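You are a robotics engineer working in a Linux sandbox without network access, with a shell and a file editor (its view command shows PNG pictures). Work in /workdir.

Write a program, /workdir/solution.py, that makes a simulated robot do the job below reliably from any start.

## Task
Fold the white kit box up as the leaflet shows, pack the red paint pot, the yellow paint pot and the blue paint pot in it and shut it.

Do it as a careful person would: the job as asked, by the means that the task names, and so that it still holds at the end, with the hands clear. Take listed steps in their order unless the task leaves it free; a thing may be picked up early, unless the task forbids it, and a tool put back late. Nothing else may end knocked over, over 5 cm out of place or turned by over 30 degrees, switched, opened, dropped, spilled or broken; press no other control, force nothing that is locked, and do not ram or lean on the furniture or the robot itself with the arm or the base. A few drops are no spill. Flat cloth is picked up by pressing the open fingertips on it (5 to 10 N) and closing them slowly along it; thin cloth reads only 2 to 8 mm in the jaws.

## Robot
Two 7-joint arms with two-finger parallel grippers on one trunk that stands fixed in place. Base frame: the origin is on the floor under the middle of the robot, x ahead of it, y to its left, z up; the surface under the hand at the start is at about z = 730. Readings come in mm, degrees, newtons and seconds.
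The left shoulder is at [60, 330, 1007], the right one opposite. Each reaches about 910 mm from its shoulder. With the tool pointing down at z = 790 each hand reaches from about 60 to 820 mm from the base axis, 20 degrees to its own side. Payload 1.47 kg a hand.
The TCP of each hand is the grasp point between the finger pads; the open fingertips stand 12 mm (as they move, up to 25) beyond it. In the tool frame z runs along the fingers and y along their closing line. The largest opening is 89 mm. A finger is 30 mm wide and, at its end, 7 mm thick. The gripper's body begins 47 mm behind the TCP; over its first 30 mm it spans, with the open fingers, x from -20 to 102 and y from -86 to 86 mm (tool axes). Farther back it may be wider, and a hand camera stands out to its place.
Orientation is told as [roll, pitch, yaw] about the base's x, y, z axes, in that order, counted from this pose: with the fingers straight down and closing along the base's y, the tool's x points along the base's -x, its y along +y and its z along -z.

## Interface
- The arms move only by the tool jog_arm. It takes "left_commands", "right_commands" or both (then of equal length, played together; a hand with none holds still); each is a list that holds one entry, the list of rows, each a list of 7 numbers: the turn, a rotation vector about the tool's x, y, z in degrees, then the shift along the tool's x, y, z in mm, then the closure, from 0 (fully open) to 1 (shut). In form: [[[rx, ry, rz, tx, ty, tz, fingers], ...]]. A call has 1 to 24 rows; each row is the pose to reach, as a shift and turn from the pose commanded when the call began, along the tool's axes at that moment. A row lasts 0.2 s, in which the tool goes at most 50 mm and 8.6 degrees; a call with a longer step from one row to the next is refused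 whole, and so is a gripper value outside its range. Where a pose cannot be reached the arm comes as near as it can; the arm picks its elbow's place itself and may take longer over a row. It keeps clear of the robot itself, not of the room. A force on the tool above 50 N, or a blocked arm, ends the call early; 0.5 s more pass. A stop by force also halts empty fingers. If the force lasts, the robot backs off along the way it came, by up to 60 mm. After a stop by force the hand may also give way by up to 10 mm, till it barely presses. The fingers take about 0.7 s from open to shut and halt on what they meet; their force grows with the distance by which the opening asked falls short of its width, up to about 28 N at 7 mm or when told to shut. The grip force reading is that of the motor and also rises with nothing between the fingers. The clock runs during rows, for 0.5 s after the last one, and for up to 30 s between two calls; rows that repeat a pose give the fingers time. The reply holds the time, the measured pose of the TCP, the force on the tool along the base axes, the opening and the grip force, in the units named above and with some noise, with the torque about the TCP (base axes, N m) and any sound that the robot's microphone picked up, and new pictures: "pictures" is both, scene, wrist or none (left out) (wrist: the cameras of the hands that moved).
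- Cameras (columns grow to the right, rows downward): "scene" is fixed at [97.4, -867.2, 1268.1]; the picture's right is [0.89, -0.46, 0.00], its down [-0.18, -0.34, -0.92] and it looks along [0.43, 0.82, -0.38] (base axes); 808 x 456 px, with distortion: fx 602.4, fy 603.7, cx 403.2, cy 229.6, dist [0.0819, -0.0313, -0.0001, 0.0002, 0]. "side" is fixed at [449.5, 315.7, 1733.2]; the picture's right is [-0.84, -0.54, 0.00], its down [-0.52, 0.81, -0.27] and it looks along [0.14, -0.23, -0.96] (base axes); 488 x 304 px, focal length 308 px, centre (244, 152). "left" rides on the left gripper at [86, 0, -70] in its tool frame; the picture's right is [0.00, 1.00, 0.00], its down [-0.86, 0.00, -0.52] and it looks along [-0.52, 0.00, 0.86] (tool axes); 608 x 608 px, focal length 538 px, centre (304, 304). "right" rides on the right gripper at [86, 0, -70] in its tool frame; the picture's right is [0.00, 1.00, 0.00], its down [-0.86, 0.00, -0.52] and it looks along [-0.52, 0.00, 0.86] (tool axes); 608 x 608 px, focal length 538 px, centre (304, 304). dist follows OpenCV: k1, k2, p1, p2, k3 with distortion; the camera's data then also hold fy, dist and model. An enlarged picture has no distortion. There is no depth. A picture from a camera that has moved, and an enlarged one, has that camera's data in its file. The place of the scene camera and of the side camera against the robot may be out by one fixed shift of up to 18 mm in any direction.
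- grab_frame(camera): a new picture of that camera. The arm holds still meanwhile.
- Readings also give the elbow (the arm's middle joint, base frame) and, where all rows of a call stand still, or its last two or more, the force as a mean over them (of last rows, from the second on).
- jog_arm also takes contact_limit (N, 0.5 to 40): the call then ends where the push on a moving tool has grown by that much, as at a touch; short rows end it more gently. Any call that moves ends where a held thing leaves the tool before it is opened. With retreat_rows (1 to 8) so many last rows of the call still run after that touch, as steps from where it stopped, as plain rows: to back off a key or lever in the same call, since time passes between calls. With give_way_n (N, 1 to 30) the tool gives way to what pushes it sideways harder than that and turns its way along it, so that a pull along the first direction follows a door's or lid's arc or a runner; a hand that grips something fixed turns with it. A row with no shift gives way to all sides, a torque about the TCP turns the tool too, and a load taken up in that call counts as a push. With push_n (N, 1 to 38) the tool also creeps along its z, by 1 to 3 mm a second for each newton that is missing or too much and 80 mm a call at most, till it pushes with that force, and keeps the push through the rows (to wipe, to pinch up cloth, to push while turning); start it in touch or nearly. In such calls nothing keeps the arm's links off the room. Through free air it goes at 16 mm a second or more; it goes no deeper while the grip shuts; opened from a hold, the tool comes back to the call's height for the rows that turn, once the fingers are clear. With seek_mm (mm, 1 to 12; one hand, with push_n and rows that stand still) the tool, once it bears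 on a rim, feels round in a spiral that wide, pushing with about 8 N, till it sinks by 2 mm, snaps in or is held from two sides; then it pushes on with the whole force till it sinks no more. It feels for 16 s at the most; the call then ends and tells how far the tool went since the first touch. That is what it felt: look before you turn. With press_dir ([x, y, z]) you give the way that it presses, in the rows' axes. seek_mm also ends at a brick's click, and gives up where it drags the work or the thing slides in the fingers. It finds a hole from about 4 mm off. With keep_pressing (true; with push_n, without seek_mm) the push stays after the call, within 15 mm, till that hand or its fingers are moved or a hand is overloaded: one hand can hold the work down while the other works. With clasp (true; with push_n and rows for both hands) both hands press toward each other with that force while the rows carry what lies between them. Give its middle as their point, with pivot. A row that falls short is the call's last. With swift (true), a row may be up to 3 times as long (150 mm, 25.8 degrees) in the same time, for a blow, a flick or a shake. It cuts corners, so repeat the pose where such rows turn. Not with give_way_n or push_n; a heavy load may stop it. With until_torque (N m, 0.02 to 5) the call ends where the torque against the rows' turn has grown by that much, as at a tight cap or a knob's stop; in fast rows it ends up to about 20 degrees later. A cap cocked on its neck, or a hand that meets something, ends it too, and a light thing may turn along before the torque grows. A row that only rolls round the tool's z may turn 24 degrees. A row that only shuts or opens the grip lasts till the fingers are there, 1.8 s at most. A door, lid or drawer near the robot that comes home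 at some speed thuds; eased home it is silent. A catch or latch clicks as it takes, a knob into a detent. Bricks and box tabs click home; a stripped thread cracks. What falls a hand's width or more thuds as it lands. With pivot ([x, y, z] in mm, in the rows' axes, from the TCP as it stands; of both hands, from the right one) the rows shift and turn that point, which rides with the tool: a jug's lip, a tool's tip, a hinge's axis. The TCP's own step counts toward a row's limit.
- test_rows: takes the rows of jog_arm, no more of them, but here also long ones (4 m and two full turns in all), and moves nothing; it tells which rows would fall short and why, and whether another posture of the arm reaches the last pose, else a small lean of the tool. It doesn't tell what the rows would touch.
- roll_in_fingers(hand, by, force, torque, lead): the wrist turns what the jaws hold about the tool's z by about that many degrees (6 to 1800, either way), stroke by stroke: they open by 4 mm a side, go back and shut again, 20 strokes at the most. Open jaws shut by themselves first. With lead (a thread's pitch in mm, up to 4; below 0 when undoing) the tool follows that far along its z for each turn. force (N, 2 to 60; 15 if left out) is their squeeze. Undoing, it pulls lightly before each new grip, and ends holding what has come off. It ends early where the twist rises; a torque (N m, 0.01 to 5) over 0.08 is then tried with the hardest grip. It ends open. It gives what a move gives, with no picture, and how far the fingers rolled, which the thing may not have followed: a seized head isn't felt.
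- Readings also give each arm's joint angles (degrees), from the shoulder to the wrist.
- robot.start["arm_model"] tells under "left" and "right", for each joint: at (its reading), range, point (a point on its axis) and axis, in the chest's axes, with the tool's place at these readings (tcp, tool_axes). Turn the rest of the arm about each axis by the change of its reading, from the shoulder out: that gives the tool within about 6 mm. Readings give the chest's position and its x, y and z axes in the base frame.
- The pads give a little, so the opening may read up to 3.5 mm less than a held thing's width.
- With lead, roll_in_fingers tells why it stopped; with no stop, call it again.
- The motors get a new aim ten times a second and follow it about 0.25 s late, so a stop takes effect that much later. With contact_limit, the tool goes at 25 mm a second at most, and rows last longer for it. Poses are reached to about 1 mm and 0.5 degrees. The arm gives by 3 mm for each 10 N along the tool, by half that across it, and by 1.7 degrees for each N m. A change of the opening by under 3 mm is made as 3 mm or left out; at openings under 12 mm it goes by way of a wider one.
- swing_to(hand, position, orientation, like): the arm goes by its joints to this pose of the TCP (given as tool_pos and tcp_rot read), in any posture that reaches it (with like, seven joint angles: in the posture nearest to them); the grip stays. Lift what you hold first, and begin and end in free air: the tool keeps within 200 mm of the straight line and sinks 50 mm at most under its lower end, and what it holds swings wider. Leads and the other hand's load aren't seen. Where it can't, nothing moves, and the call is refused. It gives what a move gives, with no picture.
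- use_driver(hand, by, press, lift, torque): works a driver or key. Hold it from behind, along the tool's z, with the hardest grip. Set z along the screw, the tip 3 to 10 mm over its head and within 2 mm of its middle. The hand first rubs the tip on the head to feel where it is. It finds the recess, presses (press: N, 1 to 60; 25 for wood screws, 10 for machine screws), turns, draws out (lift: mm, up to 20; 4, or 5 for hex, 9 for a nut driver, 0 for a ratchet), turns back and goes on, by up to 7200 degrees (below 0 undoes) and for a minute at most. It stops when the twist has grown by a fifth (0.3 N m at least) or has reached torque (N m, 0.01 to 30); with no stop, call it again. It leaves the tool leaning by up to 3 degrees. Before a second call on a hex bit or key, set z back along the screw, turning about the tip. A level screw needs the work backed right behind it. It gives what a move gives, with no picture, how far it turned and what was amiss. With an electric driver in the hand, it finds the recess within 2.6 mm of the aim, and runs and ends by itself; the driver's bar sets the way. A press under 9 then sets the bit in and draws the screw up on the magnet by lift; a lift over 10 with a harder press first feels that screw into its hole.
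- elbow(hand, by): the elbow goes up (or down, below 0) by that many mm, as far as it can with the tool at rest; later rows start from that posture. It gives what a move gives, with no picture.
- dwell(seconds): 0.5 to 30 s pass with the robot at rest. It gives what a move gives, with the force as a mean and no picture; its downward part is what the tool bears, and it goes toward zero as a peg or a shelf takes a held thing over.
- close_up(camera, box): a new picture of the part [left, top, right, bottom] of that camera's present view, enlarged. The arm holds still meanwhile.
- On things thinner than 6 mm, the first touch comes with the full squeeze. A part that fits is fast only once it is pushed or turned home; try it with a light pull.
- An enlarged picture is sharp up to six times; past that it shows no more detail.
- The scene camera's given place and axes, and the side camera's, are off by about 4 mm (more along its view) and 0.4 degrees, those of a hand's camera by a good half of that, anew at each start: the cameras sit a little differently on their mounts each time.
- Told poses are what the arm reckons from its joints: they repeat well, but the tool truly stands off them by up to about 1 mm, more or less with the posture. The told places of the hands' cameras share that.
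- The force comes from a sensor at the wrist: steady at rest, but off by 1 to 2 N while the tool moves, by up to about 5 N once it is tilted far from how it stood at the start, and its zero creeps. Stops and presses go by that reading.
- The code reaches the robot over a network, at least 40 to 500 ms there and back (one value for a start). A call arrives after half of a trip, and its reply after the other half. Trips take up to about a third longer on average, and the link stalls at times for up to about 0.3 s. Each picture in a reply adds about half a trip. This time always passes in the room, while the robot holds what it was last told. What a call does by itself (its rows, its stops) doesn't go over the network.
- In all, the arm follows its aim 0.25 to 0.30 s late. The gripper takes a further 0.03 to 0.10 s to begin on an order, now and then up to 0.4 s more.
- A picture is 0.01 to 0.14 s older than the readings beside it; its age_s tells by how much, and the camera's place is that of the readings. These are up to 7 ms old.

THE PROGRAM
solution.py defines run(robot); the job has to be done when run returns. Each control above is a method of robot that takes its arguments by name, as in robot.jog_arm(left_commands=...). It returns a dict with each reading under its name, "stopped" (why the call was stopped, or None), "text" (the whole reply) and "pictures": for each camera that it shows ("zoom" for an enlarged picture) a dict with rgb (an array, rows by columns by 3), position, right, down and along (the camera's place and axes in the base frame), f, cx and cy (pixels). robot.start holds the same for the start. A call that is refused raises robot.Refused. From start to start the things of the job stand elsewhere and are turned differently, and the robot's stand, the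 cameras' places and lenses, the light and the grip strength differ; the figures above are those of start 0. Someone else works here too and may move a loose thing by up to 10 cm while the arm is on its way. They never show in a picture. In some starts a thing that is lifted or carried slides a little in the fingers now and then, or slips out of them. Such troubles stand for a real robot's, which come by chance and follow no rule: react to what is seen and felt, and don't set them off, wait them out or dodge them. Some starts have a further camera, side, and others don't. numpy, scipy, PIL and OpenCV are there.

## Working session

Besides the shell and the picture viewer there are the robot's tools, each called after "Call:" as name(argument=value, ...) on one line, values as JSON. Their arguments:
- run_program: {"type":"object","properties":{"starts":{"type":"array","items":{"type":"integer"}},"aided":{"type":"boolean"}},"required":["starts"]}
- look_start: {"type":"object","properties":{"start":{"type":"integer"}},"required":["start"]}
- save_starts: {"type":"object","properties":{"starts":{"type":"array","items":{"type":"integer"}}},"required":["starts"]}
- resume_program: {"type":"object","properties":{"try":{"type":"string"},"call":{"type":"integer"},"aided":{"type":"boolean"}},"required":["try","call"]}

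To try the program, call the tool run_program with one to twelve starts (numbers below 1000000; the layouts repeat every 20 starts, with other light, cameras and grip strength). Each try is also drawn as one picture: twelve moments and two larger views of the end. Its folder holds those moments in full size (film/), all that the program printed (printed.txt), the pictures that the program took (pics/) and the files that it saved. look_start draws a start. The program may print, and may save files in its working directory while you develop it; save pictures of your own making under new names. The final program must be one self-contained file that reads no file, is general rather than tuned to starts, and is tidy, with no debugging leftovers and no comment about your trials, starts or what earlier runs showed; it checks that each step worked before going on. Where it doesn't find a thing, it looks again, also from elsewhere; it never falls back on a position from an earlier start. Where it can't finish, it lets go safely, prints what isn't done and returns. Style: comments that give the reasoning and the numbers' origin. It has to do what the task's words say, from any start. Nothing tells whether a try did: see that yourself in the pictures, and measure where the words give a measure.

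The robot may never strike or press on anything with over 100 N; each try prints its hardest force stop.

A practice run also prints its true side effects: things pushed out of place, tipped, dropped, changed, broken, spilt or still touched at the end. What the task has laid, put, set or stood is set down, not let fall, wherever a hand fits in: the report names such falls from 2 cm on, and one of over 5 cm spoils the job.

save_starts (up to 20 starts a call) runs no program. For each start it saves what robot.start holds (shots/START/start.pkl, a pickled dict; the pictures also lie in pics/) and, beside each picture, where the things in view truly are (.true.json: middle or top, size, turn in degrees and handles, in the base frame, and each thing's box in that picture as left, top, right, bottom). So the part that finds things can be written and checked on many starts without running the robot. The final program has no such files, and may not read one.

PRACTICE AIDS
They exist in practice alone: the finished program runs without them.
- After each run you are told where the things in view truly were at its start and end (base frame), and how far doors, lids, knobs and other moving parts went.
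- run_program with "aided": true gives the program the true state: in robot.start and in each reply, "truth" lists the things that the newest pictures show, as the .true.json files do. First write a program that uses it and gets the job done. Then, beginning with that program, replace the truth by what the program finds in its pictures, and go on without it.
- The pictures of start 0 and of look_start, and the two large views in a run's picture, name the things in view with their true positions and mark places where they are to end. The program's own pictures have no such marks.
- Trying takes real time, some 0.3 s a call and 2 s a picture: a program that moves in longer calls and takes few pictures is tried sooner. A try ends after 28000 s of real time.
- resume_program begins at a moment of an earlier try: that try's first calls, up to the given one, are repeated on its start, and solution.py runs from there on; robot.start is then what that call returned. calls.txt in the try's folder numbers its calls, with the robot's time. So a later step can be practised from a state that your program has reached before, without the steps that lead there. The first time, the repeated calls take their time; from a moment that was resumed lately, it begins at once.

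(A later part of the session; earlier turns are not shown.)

Call:
run_program(starts=[2,4,14,18,1,15,0], aided=true)

```text
start 2: the program ran to its end; ended at 502 s after 219 calls; force stops 0; side effects: none; picture: runs/040_start2/film.png
truly, at the start (base frame, mm): white kit box middle [459.0, 167.0, 731.0], turned -9.0 degrees; red paint pot middle [435.0, -197.0, 744.0], turned -122.0 degrees; white kit box inside top [459.0, 169.0, 733.0], turned -9.0 degrees; yellow paint pot middle [438.0, -99.0, 744.0], turned 18.0 degrees; blue paint pot middle [522.0, -193.0, 744.0], turned 121.0 degrees; white kit box back wall middle [476.0, 279.0, 731.0], turned to -0.0 degrees (shut 90.0, open 0.0); white kit box left back ear middle [354.0, 297.0, 731.0], turned to 0.0 degrees (shut 90.0, open 0.0); white kit box left side middle [337.0, 186.0, 731.0], turned to 0.0 degrees (shut 90.0, open 0.0); white kit box lid middle [492.0, 386.0, 731.0], turned to 0.0 degrees (shut 90.0, open 0.0); white kit box right back ear middle [598.0, 260.0, 731.0], turned to 0.0 degrees (shut 90.0, open 0.0); white kit box right side middle [581.0, 149.0, 731.0], turned to 0.0 degrees (shut 90.0, open 0.0); white kit box left lid wing middle [381.0, 406.0, 731.0], turned to 0.0 degrees (shut 90.0, open 0.0); white kit box front wall middle [442.0, 55.0, 731.0], turned to -0.0 degrees (shut 90.0, open 0.0); white kit box left front ear middle [321.0, 74.0, 731.0], turned to -0.0 degrees (shut 90.0, open 0.0); white kit box wall top middle [438.0, 26.0, 731.0], turned to -0.0 degrees (shut 90.0, open 0.0); white kit box right lid wing middle [604.0, 372.0, 731.0], turned to 0.0 degrees (shut 90.0, open 0.0)
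truly, at the end (base frame, mm): white kit box middle [427.0, 186.0, 731.0], turned 0.0 degrees; red paint pot middle [435.0, -197.0, 744.0], turned -122.0 degrees; white kit box inside top [427.0, 188.0, 733.0], turned 0.0 degrees; yellow paint pot middle [352.0, -168.0, 744.0], turned 18.0 degrees; blue paint pot middle [522.0, -193.0, 744.0], turned 121.0 degrees; white kit box right back ear middle [494.0, 271.0, 758.0], turned to 87.6 degrees (shut 90.0, open 0.0); white kit box left back ear middle [359.0, 270.0, 758.0], turned to 87.1 degrees (shut 90.0, open 0.0); white kit box back wall middle [426.0, 299.0, 732.0], turned to 0.0 degrees (shut 90.0, open 0.0); white kit box right side middle [524.0, 187.0, 758.0], turned to 89.2 degrees (shut 90.0, open 0.0); white kit box left side middle [330.0, 185.0, 758.0], turned to 89.2 degrees (shut 90.0, open 0.0); white kit box wall top middle [427.0, 102.0, 785.0], turned to 88.0 degrees (shut 90.0, open 0.0); white kit box inner wall middle [427.0, 106.0, 759.0], turned to 91.2 degrees (shut 90.0, open 0.0); white kit box front wall middle [427.0, 99.0, 758.0], turned to 89.5 degrees (shut 90.0, open 0.0); white kit box right front ear middle [495.0, 103.0, 758.0], turned to 89.6 degrees (shut 90.0, open 0.0); white kit box left front ear middle [360.0, 102.0, 758.0], turned to 89.6 degrees (shut 90.0, open 0.0); white kit box lid middle [425.0, 407.0, 732.0], turned to -0.0 degrees (shut 90.0, open 0.0)
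truly, parts that move: white kit box back wall turns from 90 (shut) to 0 (open) degrees: -0 at the start, -0 to 0.9 on the way, 0 at the end; white kit box left back ear turns from 90 (shut) to 0 (open) degrees: 0 at the start, -18.3 to 163.4 on the way, 87.1 at the end; white kit box left side turns from 90 (shut) to 0 (open) degrees: 0 at the start, 0 to 142.8 on the way, 89.2 at the end; white kit box lid turns from 90 (shut) to 0 (open) degrees: 0 at the start, -0.3 to 0 on the way, -0 at the end; white kit box right back ear turns from 90 (shut) to 0 (open) degrees: 0 at the start, -14.2 to 163.4 on the way, 87.6 at the end; white kit box right side turns from 90 (shut) to 0 (open) degrees: 0 at the start, 0 to 141.5 on the way, 89.2 at the end; white kit box left lid wing turns from 90 (shut) to 0 (open) degrees: 0 at the start, 0 to 0 on the way, 0 at the end; white kit box front wall turns from 90 (shut) to 0 (open) degrees: -0 at the start, -0.1 to 90.8 on the way, 89.5 at the end

start 4: the program ran to its end; ended at 497 s after 234 calls; force stops 0; side effects: none; picture: runs/040_start4/film.png
truly, at the start (base frame, mm): white kit box middle [626.0, 142.0, 731.0], turned -6.0 degrees; red paint pot middle [568.0, -282.0, 744.0], turned -98.0 degrees; white kit box inside top [626.0, 144.0, 733.0], turned -6.0 degrees; yellow paint pot middle [621.0, -173.0, 744.0], turned -132.0 degrees; blue paint pot middle [758.0, -245.0, 744.0], turned 172.0 degrees; white kit box left side middle [503.0, 156.0, 731.0], turned to 0.0 degrees (shut 90.0, open 0.0); white kit box left front ear middle [491.0, 44.0, 731.0], turned to -0.0 degrees (shut 90.0, open 0.0); white kit box left back ear middle [516.0, 268.0, 731.0], turned to 0.0 degrees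 (shut 90.0, open 0.0); white kit box front wall middle [613.0, 29.0, 731.0], turned to -0.0 degrees (shut 90.0, open 0.0); white kit box wall top middle [610.0, 0.0, 731.0], turned to -0.0 degrees (shut 90.0, open 0.0); white kit box inner wall middle [607.0, -30.0, 731.0], turned to -0.0 degrees (shut 90.0, open 0.0); white kit box back wall middle [639.0, 255.0, 731.0], turned to -0.0 degrees (shut 90.0, open 0.0); white kit box left lid wing middle [539.0, 378.0, 731.0], turned to 0.0 degrees (shut 90.0, open 0.0); white kit box right side middle [748.0, 128.0, 731.0], turned to 0.0 degrees (shut 90.0, open 0.0); white kit box lid middle [651.0, 362.0, 731.0], turned to 0.0 degrees (shut 90.0, open 0.0); white kit box right front ear middle [736.0, 16.0, 731.0], turned to -0.0 degrees (shut 90.0, open 0.0)
truly, at the end (base frame, mm): white kit box middle [512.0, 184.0, 731.0], turned 0.0 degrees; red paint pot middle [568.0, -282.0, 744.0], turned -98.0 degrees; white kit box inside top [512.0, 186.0, 733.0], turned 0.0 degrees; yellow paint pot middle [621.0, -173.0, 744.0], turned -132.0 degrees; blue paint pot middle [758.0, -245.0, 744.0], turned 172.0 degrees; white kit box right back ear middle [580.0, 268.0, 759.0], turned to 87.4 degrees (shut 90.0, open 0.0); white kit box left back ear middle [445.0, 270.0, 759.0], turned to 85.2 degrees (shut 90.0, open 0.0); white kit box back wall middle [512.0, 297.0, 732.0], turned to 0.0 degrees (shut 90.0, open 0.0); white kit box right side middle [609.0, 184.0, 758.0], turned to 89.0 degrees (shut 90.0, open 0.0); white kit box left side middle [415.0, 184.0, 758.0], turned to 89.0 degrees (shut 90.0, open 0.0); white kit box wall top middle [512.0, 101.0, 785.0], turned to 85.2 degrees (shut 90.0, open 0.0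); white kit box inner wall middle [512.0, 104.0, 759.0], turned to 94.0 degrees (shut 90.0, open 0.0); white kit box front wall middle [512.0, 97.0, 758.0], turned to 89.5 degrees (shut 90.0, open 0.0); white kit box right front ear middle [579.0, 100.0, 759.0], turned to 89.6 degrees (shut 90.0, open 0.0); white kit box left front ear middle [444.0, 101.0, 759.0], turned to 89.6 degrees (shut 90.0, open 0.0); white kit box lid middle [513.0, 405.0, 732.0], turned to -0.0 degrees (shut 90.0, open 0.0)
truly, parts that move: white kit box left side turns from 90 (shut) to 0 (open) degrees: 0 at the start, 0 to 144 on the way, 89 at the end; white kit box left front ear turns from 90 (shut) to 0 (open) degrees: -0 at the start, -21.6 to 163 on the way, 89.6 at the end; white kit box left back ear turns from 90 (shut) to 0 (open) degrees: 0 at the start, -21.5 to 161.2 on the way, 85.2 at the end; white kit box front wall turns from 90 (shut) to 0 (open) degrees: -0 at the start, -0.1 to 90.9 on the way, 89.5 at the end; white kit box wall top turns from 90 (shut) to 0 (open) degrees: -0 at the start, -0 to 86.5 on the way, 85.2 at the end; white kit box inner wall turns from 90 (shut) to 0 (open) degrees: -0 at the start, -0 to 121.6 on the way, 94 at the end; white kit box back wall turns from 90 (shut) to 0 (open) degrees: -0 at the start, -0 to 0.7 on the way, 0 at the end; white kit box left lid wing turns from 90 (shut) to 0 (open) degrees: 0 at the start, 0 to 0 on the way, 0 at the end
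Could not fold and lock the front wall: injected.

start 14: the program ran to its end; ended at 458 s after 204 calls; force stops 0; side effects: none; picture: runs/040_start14/film.png
truly, at the start (base frame, mm): white kit box middle [524.0, 119.0, 731.0], turned -23.0 degrees; red paint pot middle [532.0, -328.0, 744.0], turned -108.0 degrees; white kit box inside top [525.0, 121.0, 733.0], turned -23.0 degrees; yellow paint pot middle [434.0, -267.0, 744.0], turned -64.0 degrees; blue paint pot middle [610.0, -185.0, 744.0], turned 52.0 degrees; white kit box front wall middle [480.0, 15.0, 731.0], turned to -0.0 degrees (shut 90.0, open 0.0); white kit box left side middle [411.0, 167.0, 731.0], turned to 0.0 degrees (shut 90.0, open 0.0); white kit box left front ear middle [367.0, 63.0, 731.0], turned to -0.0 degrees (shut 90.0, open 0.0); white kit box wall top middle [469.0, -13.0, 731.0], turned to -0.0 degrees (shut 90.0, open 0.0); white kit box inner wall middle [457.0, -40.0, 731.0], turned to -0.0 degrees (shut 90.0, open 0.0); white kit box back wall middle [569.0, 224.0, 731.0], turned to -0.0 degrees (shut 90.0, open 0.0); white kit box left back ear middle [455.0, 271.0, 731.0], turned to 0.0 degrees (shut 90.0, open 0.0); white kit box right front ear middle [594.0, -32.0, 731.0], turned to -0.0 degrees (shut 90.0, open 0.0); white kit box right side middle [638.0, 71.0, 731.0], turned to 0.0 degrees (shut 90.0, open 0.0); white kit box right back ear middle [682.0, 175.0, 731.0], turned to 0.0 degrees (shut 90.0, open 0.0); white kit box lid middle [611.0, 323.0, 731.0], turned to 0.0 degrees (shut 90.0, open 0.0)
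truly, at the end (base frame, mm): white kit box middle [461.0, 187.0, 731.0], turned 1.0 degrees; red paint pot middle [532.0, -328.0, 744.0], turned -108.0 degrees; white kit box inside top [461.0, 188.0, 733.0], turned 1.0 degrees; yellow paint pot middle [434.0, -267.0, 744.0], turned -64.0 degrees; blue paint pot middle [610.0, -185.0, 744.0], turned 52.0 degrees; white kit box left back ear middle [392.0, 269.0, 758.0], turned to 89.2 degrees (shut 90.0, open 0.0); white kit box right back ear middle [527.0, 274.0, 758.0], turned to 85.5 degrees (shut 90.0, open 0.0); white kit box back wall middle [459.0, 300.0, 732.0], turned to 0.2 degrees (shut 90.0, open 0.0); white kit box left side middle [364.0, 185.0, 758.0], turned to 89.0 degrees (shut 90.0, open 0.0); white kit box right side middle [558.0, 189.0, 758.0], turned to 89.0 degrees (shut 90.0, open 0.0); white kit box wall top middle [463.0, 103.0, 785.0], turned to 85.4 degrees (shut 90.0, open 0.0); white kit box inner wall middle [463.0, 107.0, 759.0], turned to 93.8 degrees (shut 90.0, open 0.0); white kit box front wall middle [463.0, 100.0, 758.0], turned to 89.5 degrees (shut 90.0, open 0.0); white kit box left front ear middle [395.0, 102.0, 759.0], turned to 89.6 degrees (shut 90.0, open 0.0); white kit box right front ear middle [531.0, 105.0, 759.0], turned to 89.6 degrees (shut 90.0, open 0.0); white kit box lid middle [457.0, 408.0, 732.0], turned to -0.2 degrees (shut 90.0, open 0.0)
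truly, parts that move: white kit box front wall turns from 90 (shut) to 0 (open) degrees: -0 at the start, -0.1 to 90.7 on the way, 89.5 at the end; white kit box left side turns from 90 (shut) to 0 (open) degrees: 0 at the start, 0 to 143.2 on the way, 89 at the end; white kit box left front ear turns from 90 (shut) to 0 (open) degrees: -0 at the start, -19.4 to 166.8 on the way, 89.6 at the end; white kit box wall top turns from 90 (shut) to 0 (open) degrees: -0 at the start, -0 to 87.1 on the way, 85.4 at the end; white kit box inner wall turns from 90 (shut) to 0 (open) degrees: -0 at the start, -0 to 123.9 on the way, 93.8 at the end; white kit box back wall turns from 90 (shut) to 0 (open) degrees: -0 at the start, -0.1 to 0.9 on the way, 0.2 at the end; white kit box left back ear turns from 90 (shut) to 0 (open) degrees: 0 at the start, -19.4 to 168 on the way, 89.2 at the end; white kit box right front ear turns from 90 (shut) to 0 (open) degrees: -0 at the start, -17.7 to 161.4 on the way, 89.6 at the end

start 18: the program ran to its end; ended at 450 s after 202 calls; force stops 0; side effects: none; picture: runs/040_start18/film.png
truly, at the start (base frame, mm): white kit box middle [546.0, 56.0, 731.0], turned -10.0 degrees; red paint pot middle [594.0, -247.0, 744.0], turned 129.0 degrees; white kit box inside top [547.0, 57.0, 733.0], turned -10.0 degrees; yellow paint pot middle [733.0, -272.0, 744.0], turned 36.0 degrees; blue paint pot middle [443.0, -221.0, 744.0], turned 90.0 degrees; white kit box left side middle [425.0, 77.0, 731.0], turned to 0.0 degrees (shut 90.0, open 0.0); white kit box left back ear middle [444.0, 188.0, 731.0], turned to 0.0 degrees (shut 90.0, open 0.0); white kit box left front ear middle [406.0, -34.0, 731.0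], turned to -0.0 degrees (shut 90.0, open 0.0); white kit box back wall middle [566.0, 167.0, 731.0], turned to -0.0 degrees (shut 90.0, open 0.0); white kit box front wall middle [527.0, -56.0, 731.0], turned to -0.0 degrees (shut 90.0, open 0.0); white kit box wall top middle [522.0, -85.0, 731.0], turned to -0.0 degrees (shut 90.0, open 0.0); white kit box inner wall middle [517.0, -114.0, 731.0], turned to -0.0 degrees (shut 90.0, open 0.0); white kit box right side middle [668.0, 35.0, 731.0], turned to 0.0 degrees (shut 90.0, open 0.0); white kit box left lid wing middle [474.0, 296.0, 731.0], turned to 0.0 degrees (shut 90.0, open 0.0); white kit box lid middle [584.0, 274.0, 731.0], turned to 0.0 degrees (shut 90.0, open 0.0); white kit box right back ear middle [687.0, 146.0, 731.0], turned to 0.0 degrees (shut 90.0, open 0.0)
truly, at the end (base frame, mm): white kit box middle [463.0, 187.0, 731.0], turned 1.0 degrees; red paint pot middle [594.0, -247.0, 744.0], turned 129.0 degrees; white kit box inside top [463.0, 188.0, 733.0], turned 1.0 degrees; yellow paint pot middle [733.0, -272.0, 744.0], turned 36.0 degrees; blue paint pot middle [443.0, -221.0, 744.0], turned 90.0 degrees; white kit box right back ear middle [529.0, 272.0, 759.0], turned to 87.3 degrees (shut 90.0, open 0.0); white kit box left back ear middle [394.0, 271.0, 759.0], turned to 86.1 degrees (shut 90.0, open 0.0); white kit box back wall middle [461.0, 300.0, 731.0], turned to 0.0 degrees (shut 90.0, open 0.0); white kit box right side middle [560.0, 188.0, 758.0], turned to 89.0 degrees (shut 90.0, open 0.0); white kit box left side middle [366.0, 185.0, 758.0], turned to 89.0 degrees (shut 90.0, open 0.0); white kit box wall top middle [464.0, 103.0, 785.0], turned to 85.7 degrees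 (shut 90.0, open 0.0); white kit box inner wall middle [464.0, 107.0, 759.0], turned to 93.5 degrees (shut 90.0, open 0.0); white kit box front wall middle [464.0, 100.0, 758.0], turned to 89.5 degrees (shut 90.0, open 0.0); white kit box right front ear middle [531.0, 104.0, 759.0], turned to 89.6 degrees (shut 90.0, open 0.0); white kit box left front ear middle [396.0, 102.0, 759.0], turned to 89.6 degrees (shut 90.0, open 0.0); white kit box lid middle [459.0, 408.0, 732.0], turned to -0.0 degrees (shut 90.0, open 0.0)
truly, parts that move: white kit box left side turns from 90 (shut) to 0 (open) degrees: 0 at the start, 0 to 144.2 on the way, 89 at the end; white kit box left back ear turns from 90 (shut) to 0 (open) degrees: 0 at the start, -22.1 to 162.6 on the way, 86.1 at the end; white kit box left front ear turns from 90 (shut) to 0 (open) degrees: -0 at the start, -22.1 to 164.9 on the way, 89.6 at the end; white kit box back wall turns from 90 (shut) to 0 (open) degrees: -0 at the start, -0 to 0.7 on the way, 0 at the end; white kit box front wall turns from 90 (shut) to 0 (open) degrees: -0 at the start, -0.1 to 90.8 on the way, 89.5 at the end; white kit box wall top turns from 90 (shut) to 0 (open) degrees: -0 at the start, -0 to 87.1 on the way, 85.7 at the end; white kit box inner wall turns from 90 (shut) to 0 (open) degrees: -0 at the start, -0 to 121.7 on the way, 93.5 at the end; white kit box right side turns from 90 (shut) to 0 (open) degrees: 0 at the start, 0 to 141 on the way, 89 at the end

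start 1: the program ran to its end; ended at 458 s after 220 calls; force stops 0; side effects: none; picture: runs/040_start1/film.png
truly, at the start (base frame, mm): white kit box middle [494.0, 240.0, 731.0], turned 13.0 degrees; red paint pot middle [506.0, -104.0, 744.0], turned 129.0 degrees; white kit box inside top [493.0, 242.0, 733.0], turned 13.0 degrees; yellow paint pot middle [670.0, -197.0, 744.0], turned -111.0 degrees; blue paint pot middle [554.0, -210.0, 744.0], turned 3.0 degrees; white kit box left side middle [374.0, 212.0, 731.0], turned to 0.0 degrees (shut 90.0, open 0.0); white kit box front wall middle [519.0, 130.0, 731.0], turned to -0.0 degrees (shut 90.0, open 0.0); white kit box back wall middle [468.0, 351.0, 731.0], turned to -0.0 degrees (shut 90.0, open 0.0); white kit box left front ear middle [399.0, 103.0, 731.0], turned to -0.0 degrees (shut 90.0, open 0.0); white kit box left back ear middle [348.0, 322.0, 731.0], turned to 0.0 degrees (shut 90.0, open 0.0); white kit box wall top middle [526.0, 101.0, 731.0], turned to -0.0 degrees (shut 90.0, open 0.0); white kit box right side middle [614.0, 268.0, 731.0], turned to 0.0 degrees (shut 90.0, open 0.0); white kit box inner wall middle [533.0, 72.0, 731.0], turned to -0.0 degrees (shut 90.0, open 0.0); white kit box right front ear middle [639.0, 158.0, 731.0], turned to -0.0 degrees (shut 90.0, open 0.0); white kit box right back ear middle [588.0, 378.0, 731.0], turned to 0.0 degrees (shut 90.0, open 0.0); white kit box lid middle [443.0, 456.0, 731.0], turned to 0.0 degrees (shut 90.0, open 0.0)
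truly, at the end (base frame, mm): white kit box middle [425.0, 185.0, 731.0], turned 0.0 degrees; red paint pot middle [475.0, -168.0, 744.0], turned 128.0 degrees; white kit box inside top [425.0, 186.0, 733.0], turned 0.0 degrees; yellow paint pot middle [670.0, -197.0, 744.0], turned -111.0 degrees; blue paint pot middle [554.0, -210.0, 744.0], turned 3.0 degrees; white kit box left back ear middle [356.0, 269.0, 758.0], turned to 86.6 degrees (shut 90.0, open 0.0); white kit box right back ear middle [492.0, 270.0, 758.0], turned to 86.1 degrees (shut 90.0, open 0.0); white kit box back wall middle [424.0, 298.0, 732.0], turned to 0.1 degrees (shut 90.0, open 0.0); white kit box left side middle [328.0, 184.0, 758.0], turned to 89.1 degrees (shut 90.0, open 0.0); white kit box right side middle [522.0, 185.0, 758.0], turned to 89.1 degrees (shut 90.0, open 0.0); white kit box wall top middle [425.0, 101.0, 785.0], turned to 87.3 degrees (shut 90.0, open 0.0); white kit box inner wall middle [425.0, 105.0, 759.0], turned to 91.9 degrees (shut 90.0, open 0.0); white kit box front wall middle [425.0, 98.0, 758.0], turned to 89.5 degrees (shut 90.0, open 0.0); white kit box left front ear middle [358.0, 101.0, 758.0], turned to 89.6 degrees (shut 90.0, open 0.0); white kit box right front ear middle [493.0, 102.0, 758.0], turned to 89.6 degrees (shut 90.0, open 0.0); white kit box lid middle [423.0, 406.0, 732.0], turned to -0.1 degrees (shut 90.0, open 0.0)
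truly, parts that move: white kit box left side turns from 90 (shut) to 0 (open) degrees: 0 at the start, 0 to 144 on the way, 89.1 at the end; white kit box front wall turns from 90 (shut) to 0 (open) degrees: -0 at the start, -0.1 to 90.8 on the way, 89.5 at the end; white kit box back wall turns from 90 (shut) to 0 (open) degrees: -0 at the start, -0.1 to 1.2 on the way, 0.1 at the end; white kit box left front ear turns from 90 (shut) to 0 (open) degrees: -0 at the start, -21.6 to 163.3 on the way, 89.6 at the end; white kit box left back ear turns from 90 (shut) to 0 (open) degrees: 0 at the start, -21.5 to 163.7 on the way, 86.6 at the end; white kit box wall top turns from 90 (shut) to 0 (open) degrees: -0 at the start, -0 to 89.2 on the way, 87.3 at the end; white kit box right side turns from 90 (shut) to 0 (open) degrees: 0 at the start, 0 to 141.8 on the way, 89.1 at the end; white kit box inner wall turns from 90 (shut) to 0 (open) degrees: -0 at the start, -0 to 122.5 on the way, 91.9 at the end

start 15: the program ran to its end; ended at 457 s after 223 calls; force stops 1, the hardest at 54 N; side effects: kit box on the floor; picture: runs/040_start15/film.png
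truly, at the start (base frame, mm): white kit box middle [594.0, 122.0, 731.0], turned 5.0 degrees; red paint pot middle [793.0, -90.0, 744.0], turned -156.0 degrees; white kit box inside top [594.0, 124.0, 733.0], turned 5.0 degrees; yellow paint pot middle [568.0, -201.0, 744.0], turned -22.0 degrees; blue paint pot middle [661.0, -135.0, 744.0], turned -7.0 degrees; white kit box left back ear middle [462.0, 224.0, 731.0], turned to 0.0 degrees (shut 90.0, open 0.0); white kit box left lid wing middle [464.0, 337.0, 731.0], turned to 0.0 degrees (shut 90.0, open 0.0); white kit box back wall middle [585.0, 235.0, 731.0], turned to -0.0 degrees (shut 90.0, open 0.0); white kit box lid middle [576.0, 343.0, 731.0], turned to 0.0 degrees (shut 90.0, open 0.0); white kit box left side middle [471.0, 112.0, 731.0], turned to 0.0 degrees (shut 90.0, open 0.0); white kit box lid flap middle [568.0, 446.0, 731.0], turned to 0.0 degrees (shut 90.0, open 0.0); white kit box right back ear middle [708.0, 244.0, 731.0], turned to 0.0 degrees (shut 90.0, open 0.0); white kit box right lid wing middle [688.0, 355.0, 731.0], turned to 0.0 degrees (shut 90.0, open 0.0); white kit box left front ear middle [481.0, 0.0, 731.0], turned to -0.0 degrees (shut 90.0, open 0.0); white kit box right side middle [717.0, 132.0, 731.0], turned to 0.0 degrees (shut 90.0, open 0.0); white kit box front wall middle [603.0, 9.0, 731.0], turned to -0.0 degrees (shut 90.0, open 0.0)
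truly, at the end (base frame, mm): white kit box middle [578.0, 158.0, 1.0], turned 96.0 degrees; red paint pot middle [793.0, -90.0, 744.0], turned -156.0 degrees; yellow paint pot middle [568.0, -201.0, 744.0], turned -22.0 degrees; blue paint pot middle [661.0, -135.0, 744.0], turned -7.0 degrees; kit box leaflet middle [893.0, 227.0, 863.0], turned -90.0 degrees
truly, parts that move: white kit box left back ear turns from 90 (shut) to 0 (open) degrees: 0 at the start, -14.2 to 162.7 on the way, 85.7 at the end; white kit box left lid wing turns from 90 (shut) to 0 (open) degrees: 0 at the start, 0 to 0.1 on the way, 0 at the end; white kit box back wall turns from 90 (shut) to 0 (open) degrees: -0 at the start, -0 to 8.3 on the way, 6.6 at the end; white kit box lid turns from 90 (shut) to 0 (open) degrees: 0 at the start, -0.3 to 1.3 on the way, 1.3 at the end; white kit box left side turns from 90 (shut) to 0 (open) degrees: 0 at the start, 0 to 141.5 on the way, 90.2 at the end; white kit box lid flap turns from 90 (shut) to 0 (open) degrees: 0 at the start, 0 to 0 on the way, 0 at the end; white kit box right back ear turns from 90 (shut) to 0 (open) degrees: 0 at the start, -10.8 to 164.3 on the way, 86.8 at the end; white kit box right lid wing turns from 90 (shut) to 0 (open) degrees: 0 at the start, 0 to 0.1 on the way, 0 at the end
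Could not fold and lock the front wall: the inner wall does not go down.
Could not fold and lock the front wall: injected.
While letting go, the right arm stopped: stopped in row 3 (left hand): the force on the tool passed its limit at 54 N (the readings are from after the stop); the commanded pose is now the measured one.
Could not fold and lock the front wall: the box is not to be seen.

start 0: the program ran to its end; ended at 505 s after 220 calls; force stops 0; side effects: none; picture: runs/040_start0/film.png
truly, at the start (base frame, mm): white kit box middle [642.0, 188.0, 731.0], turned -15.0 degrees; red paint pot middle [558.0, -56.0, 744.0], turned -14.0 degrees; white kit box inside top [643.0, 190.0, 733.0], turned -15.0 degrees; yellow paint pot middle [561.0, -178.0, 744.0], turned 109.0 degrees; blue paint pot middle [672.0, -159.0, 744.0], turned -153.0 degrees; white kit box left side middle [523.0, 221.0, 731.0], turned to 0.0 degrees (shut 90.0, open 0.0); white kit box left back ear middle [553.0, 329.0, 731.0], turned to 0.0 degrees (shut 90.0, open 0.0); white kit box left front ear middle [494.0, 112.0, 731.0], turned to -0.0 degrees (shut 90.0, open 0.0); white kit box back wall middle [672.0, 298.0, 731.0], turned to -0.0 degrees (shut 90.0, open 0.0); white kit box left lid wing middle [593.0, 435.0, 731.0], turned to 0.0 degrees (shut 90.0, open 0.0); white kit box front wall middle [612.0, 79.0, 731.0], turned to -0.0 degrees (shut 90.0, open 0.0); white kit box wall top middle [604.0, 50.0, 731.0], turned to -0.0 degrees (shut 90.0, open 0.0); white kit box inner wall middle [597.0, 22.0, 731.0], turned to -0.0 degrees (shut 90.0, open 0.0); white kit box lid middle [701.0, 402.0, 731.0], turned to 0.0 degrees (shut 90.0, open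 0.0); white kit box right side middle [761.0, 156.0, 731.0], turned to 0.0 degrees (shut 90.0, open 0.0); white kit box right back ear middle [790.0, 264.0, 731.0], turned to 0.0 degrees (shut 90.0, open 0.0)
truly, at the end (base frame, mm): white kit box middle [561.0, 186.0, 731.0], turned 1.0 degrees; red paint pot middle [627.0, -238.0, 744.0], turned -28.0 degrees; white kit box inside top [561.0, 188.0, 733.0], turned 1.0 degrees; yellow paint pot middle [561.0, -178.0, 744.0], turned 109.0 degrees; blue paint pot middle [672.0, -159.0, 744.0], turned -153.0 degrees; white kit box right back ear middle [627.0, 273.0, 759.0], turned to 86.2 degrees (shut 90.0, open 0.0); white kit box left back ear middle [492.0, 269.0, 759.0], turned to 87.2 degrees (shut 90.0, open 0.0); white kit box back wall middle [559.0, 299.0, 731.0], turned to 0.0 degrees (shut 90.0, open 0.0); white kit box right side middle [658.0, 188.0, 758.0], turned to 89.0 degrees (shut 90.0, open 0.0); white kit box left side middle [464.0, 184.0, 758.0], turned to 89.0 degrees (shut 90.0, open 0.0); white kit box wall top middle [563.0, 103.0, 785.0], turned to 85.5 degrees (shut 90.0, open 0.0); white kit box inner wall middle [563.0, 106.0, 759.0], turned to 93.7 degrees (shut 90.0, open 0.0); white kit box front wall middle [563.0, 99.0, 758.0], turned to 89.5 degrees (shut 90.0, open 0.0); white kit box right front ear middle [630.0, 104.0, 759.0], turned to 89.6 degrees (shut 90.0, open 0.0); white kit box left front ear middle [495.0, 101.0, 759.0], turned to 89.6 degrees (shut 90.0, open 0.0); white kit box lid middle [557.0, 407.0, 731.0], turned to -0.0 degrees (shut 90.0, open 0.0)
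truly, parts that move: white kit box left side turns from 90 (shut) to 0 (open) degrees: 0 at the start, 0 to 142.7 on the way, 89 at the end; white kit box left back ear turns from 90 (shut) to 0 (open) degrees: 0 at the start, -18 to 164.3 on the way, 87.2 at the end; white kit box left front ear turns from 90 (shut) to 0 (open) degrees: -0 at the start, -18.1 to 162.9 on the way, 89.6 at the end; white kit box back wall turns from 90 (shut) to 0 (open) degrees: -0 at the start, -0 to 1 on the way, 0 at the end; white kit box left lid wing turns from 90 (shut) to 0 (open) degrees: 0 at the start, 0 to 0 on the way, 0 at the end; white kit box front wall turns from 90 (shut) to 0 (open) degrees: -0 at the start, -0.1 to 91 on the way, 89.5 at the end; white kit box wall top turns from 90 (shut) to 0 (open) degrees: -0 at the start, -0 to 86.9 on the way, 85.5 at the end; white kit box inner wall turns from 90 (shut) to 0 (open) degrees: -0 at the start, -0 to 121.5 on the way, 93.7 at the end
```

```bash
cd /workdir; awk '/STEP 8/{f=1} f' runs/040_start15/log.txt | grep -v "square_sides\|press<hold\|stops so far\|feel_floor\|load<\|lower<" | cut -c1-150 | tail -n +5; for d in runs/040_start*; do echo -n "$(basename $d) "; grep -E " roll_over<fold" $d/log.txt | head -5 | tail -4| sed 's/.*fold_front//; s/ w .*//' | tr -s ' ' | tr '\n' '|'; echo; done
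```

```text
 170 l hold<fold_front [ 0.3 46.9 10.4] F [ 0.2 -0.3 -0.1] w 0.0 q [130  39 -44] 
LOOK 173 (514.0,189.0,2.0) NS=77 FS=74 NBE=86 FBE=87 NFE=85 FFE=91 err [ 0.8 -0.2] -0.0 
LOOK 183 (514.0,189.0,2.0) NS=84 FS=83 NBE=86 FBE=87 NFE=85 FFE=91 err [ 0.1 -0.3] -0.1 NS:84 FS:83 
 192 r prise_front<roll_over [   0.7 -183.2   49.3] F [ 4.3 -8.   6.3] w 0.0 q [105  45 -61] 
 193 r prise_front<roll_over [   1.3 -226.2   61.1] F [ 0.4 -1.1 -0.2] w 0.0 q [110  44 -66] 
 194 r roll_over<fold_front [  37.4 -213.3    7.7] F [ 0.  -1.5  0.2] w 0.0 q [109  44 -36] 
 195 r roll_over<fold_front [  36.6 -175.9   33.1] F [ 0.3 -3.5 -0.5] w 0.0 q [108  43 -29] 
 196 r roll_over<fold_front [ 37.2 -67.3  53.6] F [-0.8 -3.8  3.7] w 55.2 q [ 96  40 -16] 
 197 r roll_over<fold_front [ 37.9 -68.6  47.2] F [-6.2 -3.8 20. ] w 35.7 q [72 61 26] 
TROUBLE the inner wall does not go down
 198 r unpinch<let_go [ 37.3 -75.7  30. ] F [ 1.7 -0.2  2.4] w 50.4 q [73 59 26] 
 199 r unpinch<let_go [ 36.1 -77.9  99.9] F [ 0.7 -1.1  0. ] w 50.0 q [71 67 27] 
 200 r unpinch<let_go [ 36.6 -77.5 100. ] F [ 1.  -1.3 -0.2] w 50.0 q [70 67 27] 
 201 l unpress<let_go [ 1.1 47.9 18.6] F [ 0.  -0.2  0.1] w 0.0 q [131  40 -43] 
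 202 l let_go<<module> [-1.3 83.5 78.8] F [ 0.1 -0.4  0. ] w 0.0 q [131  48 -37] 
STEP 8 fold and lock the front wall call 202 t 412.8
 203 r watch<approach [   1.5 -141.7  283.4] F [ 0.2 -1.8 -0.1] w 88.4 q [104  56 -85] 
 204 l approach<hold [ 0.5 57.6 85.4] F [ 0.1 -0.4  0.1] w 0.0 q [131  47 -34] 
LOOK 205 (512.0,189.0,1.5) NS=84 FS=83 NBE=86 FBE=87 NFE=85 FFE=89 FW=49 WT=10 IW=59 err [ 0.5 -0.8] 0.2 FW:44 WT:48 IW:26 MISFIT
 206 l hold<fold_front [ 0.5 47.1 11.2] F [ 0.  -0.3  0.2] w 0.0 q [131  39 -44] 
LOOK 209 (512.0,189.0,1.8) NS=84 FS=83 NBE=86 FBE=87 NFE=85 FFE=89 FW=49 WT=10 IW=59 err [ 0.5 -0.8] -0.1 
LOOK 210 (512.0,189.0,1.8) NS=84 FS=83 NBE=86 FBE=87 NFE=85 FFE=89 FW=49 WT=10 IW=59 err [ 0.5 -0.8] -0.1 
 211 r roll_over<fold_front [ 37.4 -56.7  56.7] F [ 0.9 -4.5  1.4] w 86.3 q [ 94  42 -15] 
 212 r roll_over<fold_front [ 36.4 -71.5  27.4] F [1.7 3.6 0.1] w 50.4 q [74 59 23] 
 213 r roll_over<fold_front [ 38.4 -80.9  26.7] F [ 3.5 -1.1  3.9] w 50.0 q [110   4  41] 
 214 r fold_front<placed [ 38.  -80.8  27. ] F [ 2.4 -1.5  4.6] w 50.0 q [110   5  42] 
 215 r fold_front<placed [ 38.3 -80.7  26.5] F [ 2.2 -0.5  3.5] w 49.6 q [110   5  42] 
TROUBLE injected
  NOTE stopped in row 3 (left hand): the force on the tool passed its limit at 54 N (the readings are from after the stop); the commanded pose is now 
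 216 r let_go<<module> [ 36.3 -80.5  52.3] F [ 2.7 -3.5  0.4] w 50.8 q [110   9  42] 
 217 l unpress<let_go [ 0.4 50.4 17.3] F [-0.1 -0.3  0.1] w 0.0 q [130  41 -45] 
 218 l let_go<<module> [-0.6 87.3 77.3] F [ 0.1 -0.1 -0.1] w 0.0 q [130  49 -40] 
STEP 8 fold and lock the front wall call 218 t 445.2
  NOTE heard: thud, thud
 219 r watch<approach [  -1.2 -138.4  282.8] F [-0.4 -1.7 -0.3] w 88.4 q [104  57 -85] 
 220 l approach<hold [ 0.  60.1 84.6] F [-0.1 -0.5  0. ] w 0.0 q [132  46 -35] 
LOOK 221 NONE TRUE (578.0,158.0,-84.0) NS=84 FS=83 NBE=85 FBE=87 NFE=85 FFE=90 FW=44 WT=48 IW=26
 222 r look<approach [  -1.1 -172.8  451.6] F [ 0.3 -1.7 -0.2] w 88.4 q [ 87  77 -77] 
LOOK 223 NONE TRUE (578.0,158.0,-84.0) NS=84 FS=83 NBE=85 FBE=87 NFE=85 FFE=90 FW=44 WT=48 IW=26
TROUBLE the box is not to be seen
FAILED fold and lock the front wall
040_start0  [ 34.6 -177. 31.4] F [-0.9 -1.9 -0.1]| [ 35.6 -69.1 52.6] F [-0.6 -2.4 4.2]| [ 35. -73.8 29.1] F [3.5 4.6 2.4]| [ 34.8 -78.9 29.7] F [-0.8 1.4 10.6]|
040_start1  [ 35.1 -177.5 30.9] F [-0.1 -1.1 -1.2]| [ 36. -69.1 51.8] F [-0.2 -1.4 3. ]| [ 34.5 -75.2 26.8] F [ 1.2 4.8 -0.7]| [ 35. -81.1 25.4] F [-2.4 2.1 5.2]|
040_start14  [ 32.6 -175.3 30.9] F [-0.4 -1.2 -0.1]| [ 33.6 -67.2 51.6] F [ 0.8 -2.2 4. ]| [ 33.2 -75.1 27.4] F [1.3 2.9 2.1]| [ 33.1 -78.7 29.2] F [-1.5 1.3 10.7]|
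040_start15  [ 36.6 -175.9 33.1] F [ 0.3 -3.5 -0.5]| [ 37.2 -67.3 53.6] F [-0.8 -3.8 3.7]| [ 37.9 -68.6 47.2] F [-6.2 -3.8 20. ]| [ 37.4 -56.7 56.7] F [ 0.9 -4.5 1.4]|
040_start18  [ 33. -177.5 30.6] F [ 0.3 -2.3 -0.2]| [ 33.8 -69.1 51.2] F [ 0.5 -2.4 3.7]| [ 32.8 -73.1 29.6] F [2.8 7.1 2.5]| [ 32.7 -78.7 30.8] F [-2.9 1. 13.6]|
040_start2  [ 34.1 -176.8 30.3] F [-0.1 -1.7 -0.3]| [ 35. -67.9 51.2] F [ 0.6 -2.5 3.6]| [ 34.9 -75. 27.2] F [2. 2.7 1.5]| [ 34. -79.6 25.6] F [0.1 2.4 6. ]|
040_start4  [ 35.8 -175.4 32.6] F [ 1.2 -2.1 1.3]| [ 36.2 -66.4 52.6] F [ 0.8 -2.9 5.1]| [ 35.6 -72.1 29.9] F [2.2 3.5 3.2]| [ 35.1 -77.6 30.5] F [ 0.8 0.2 11.4]|
```

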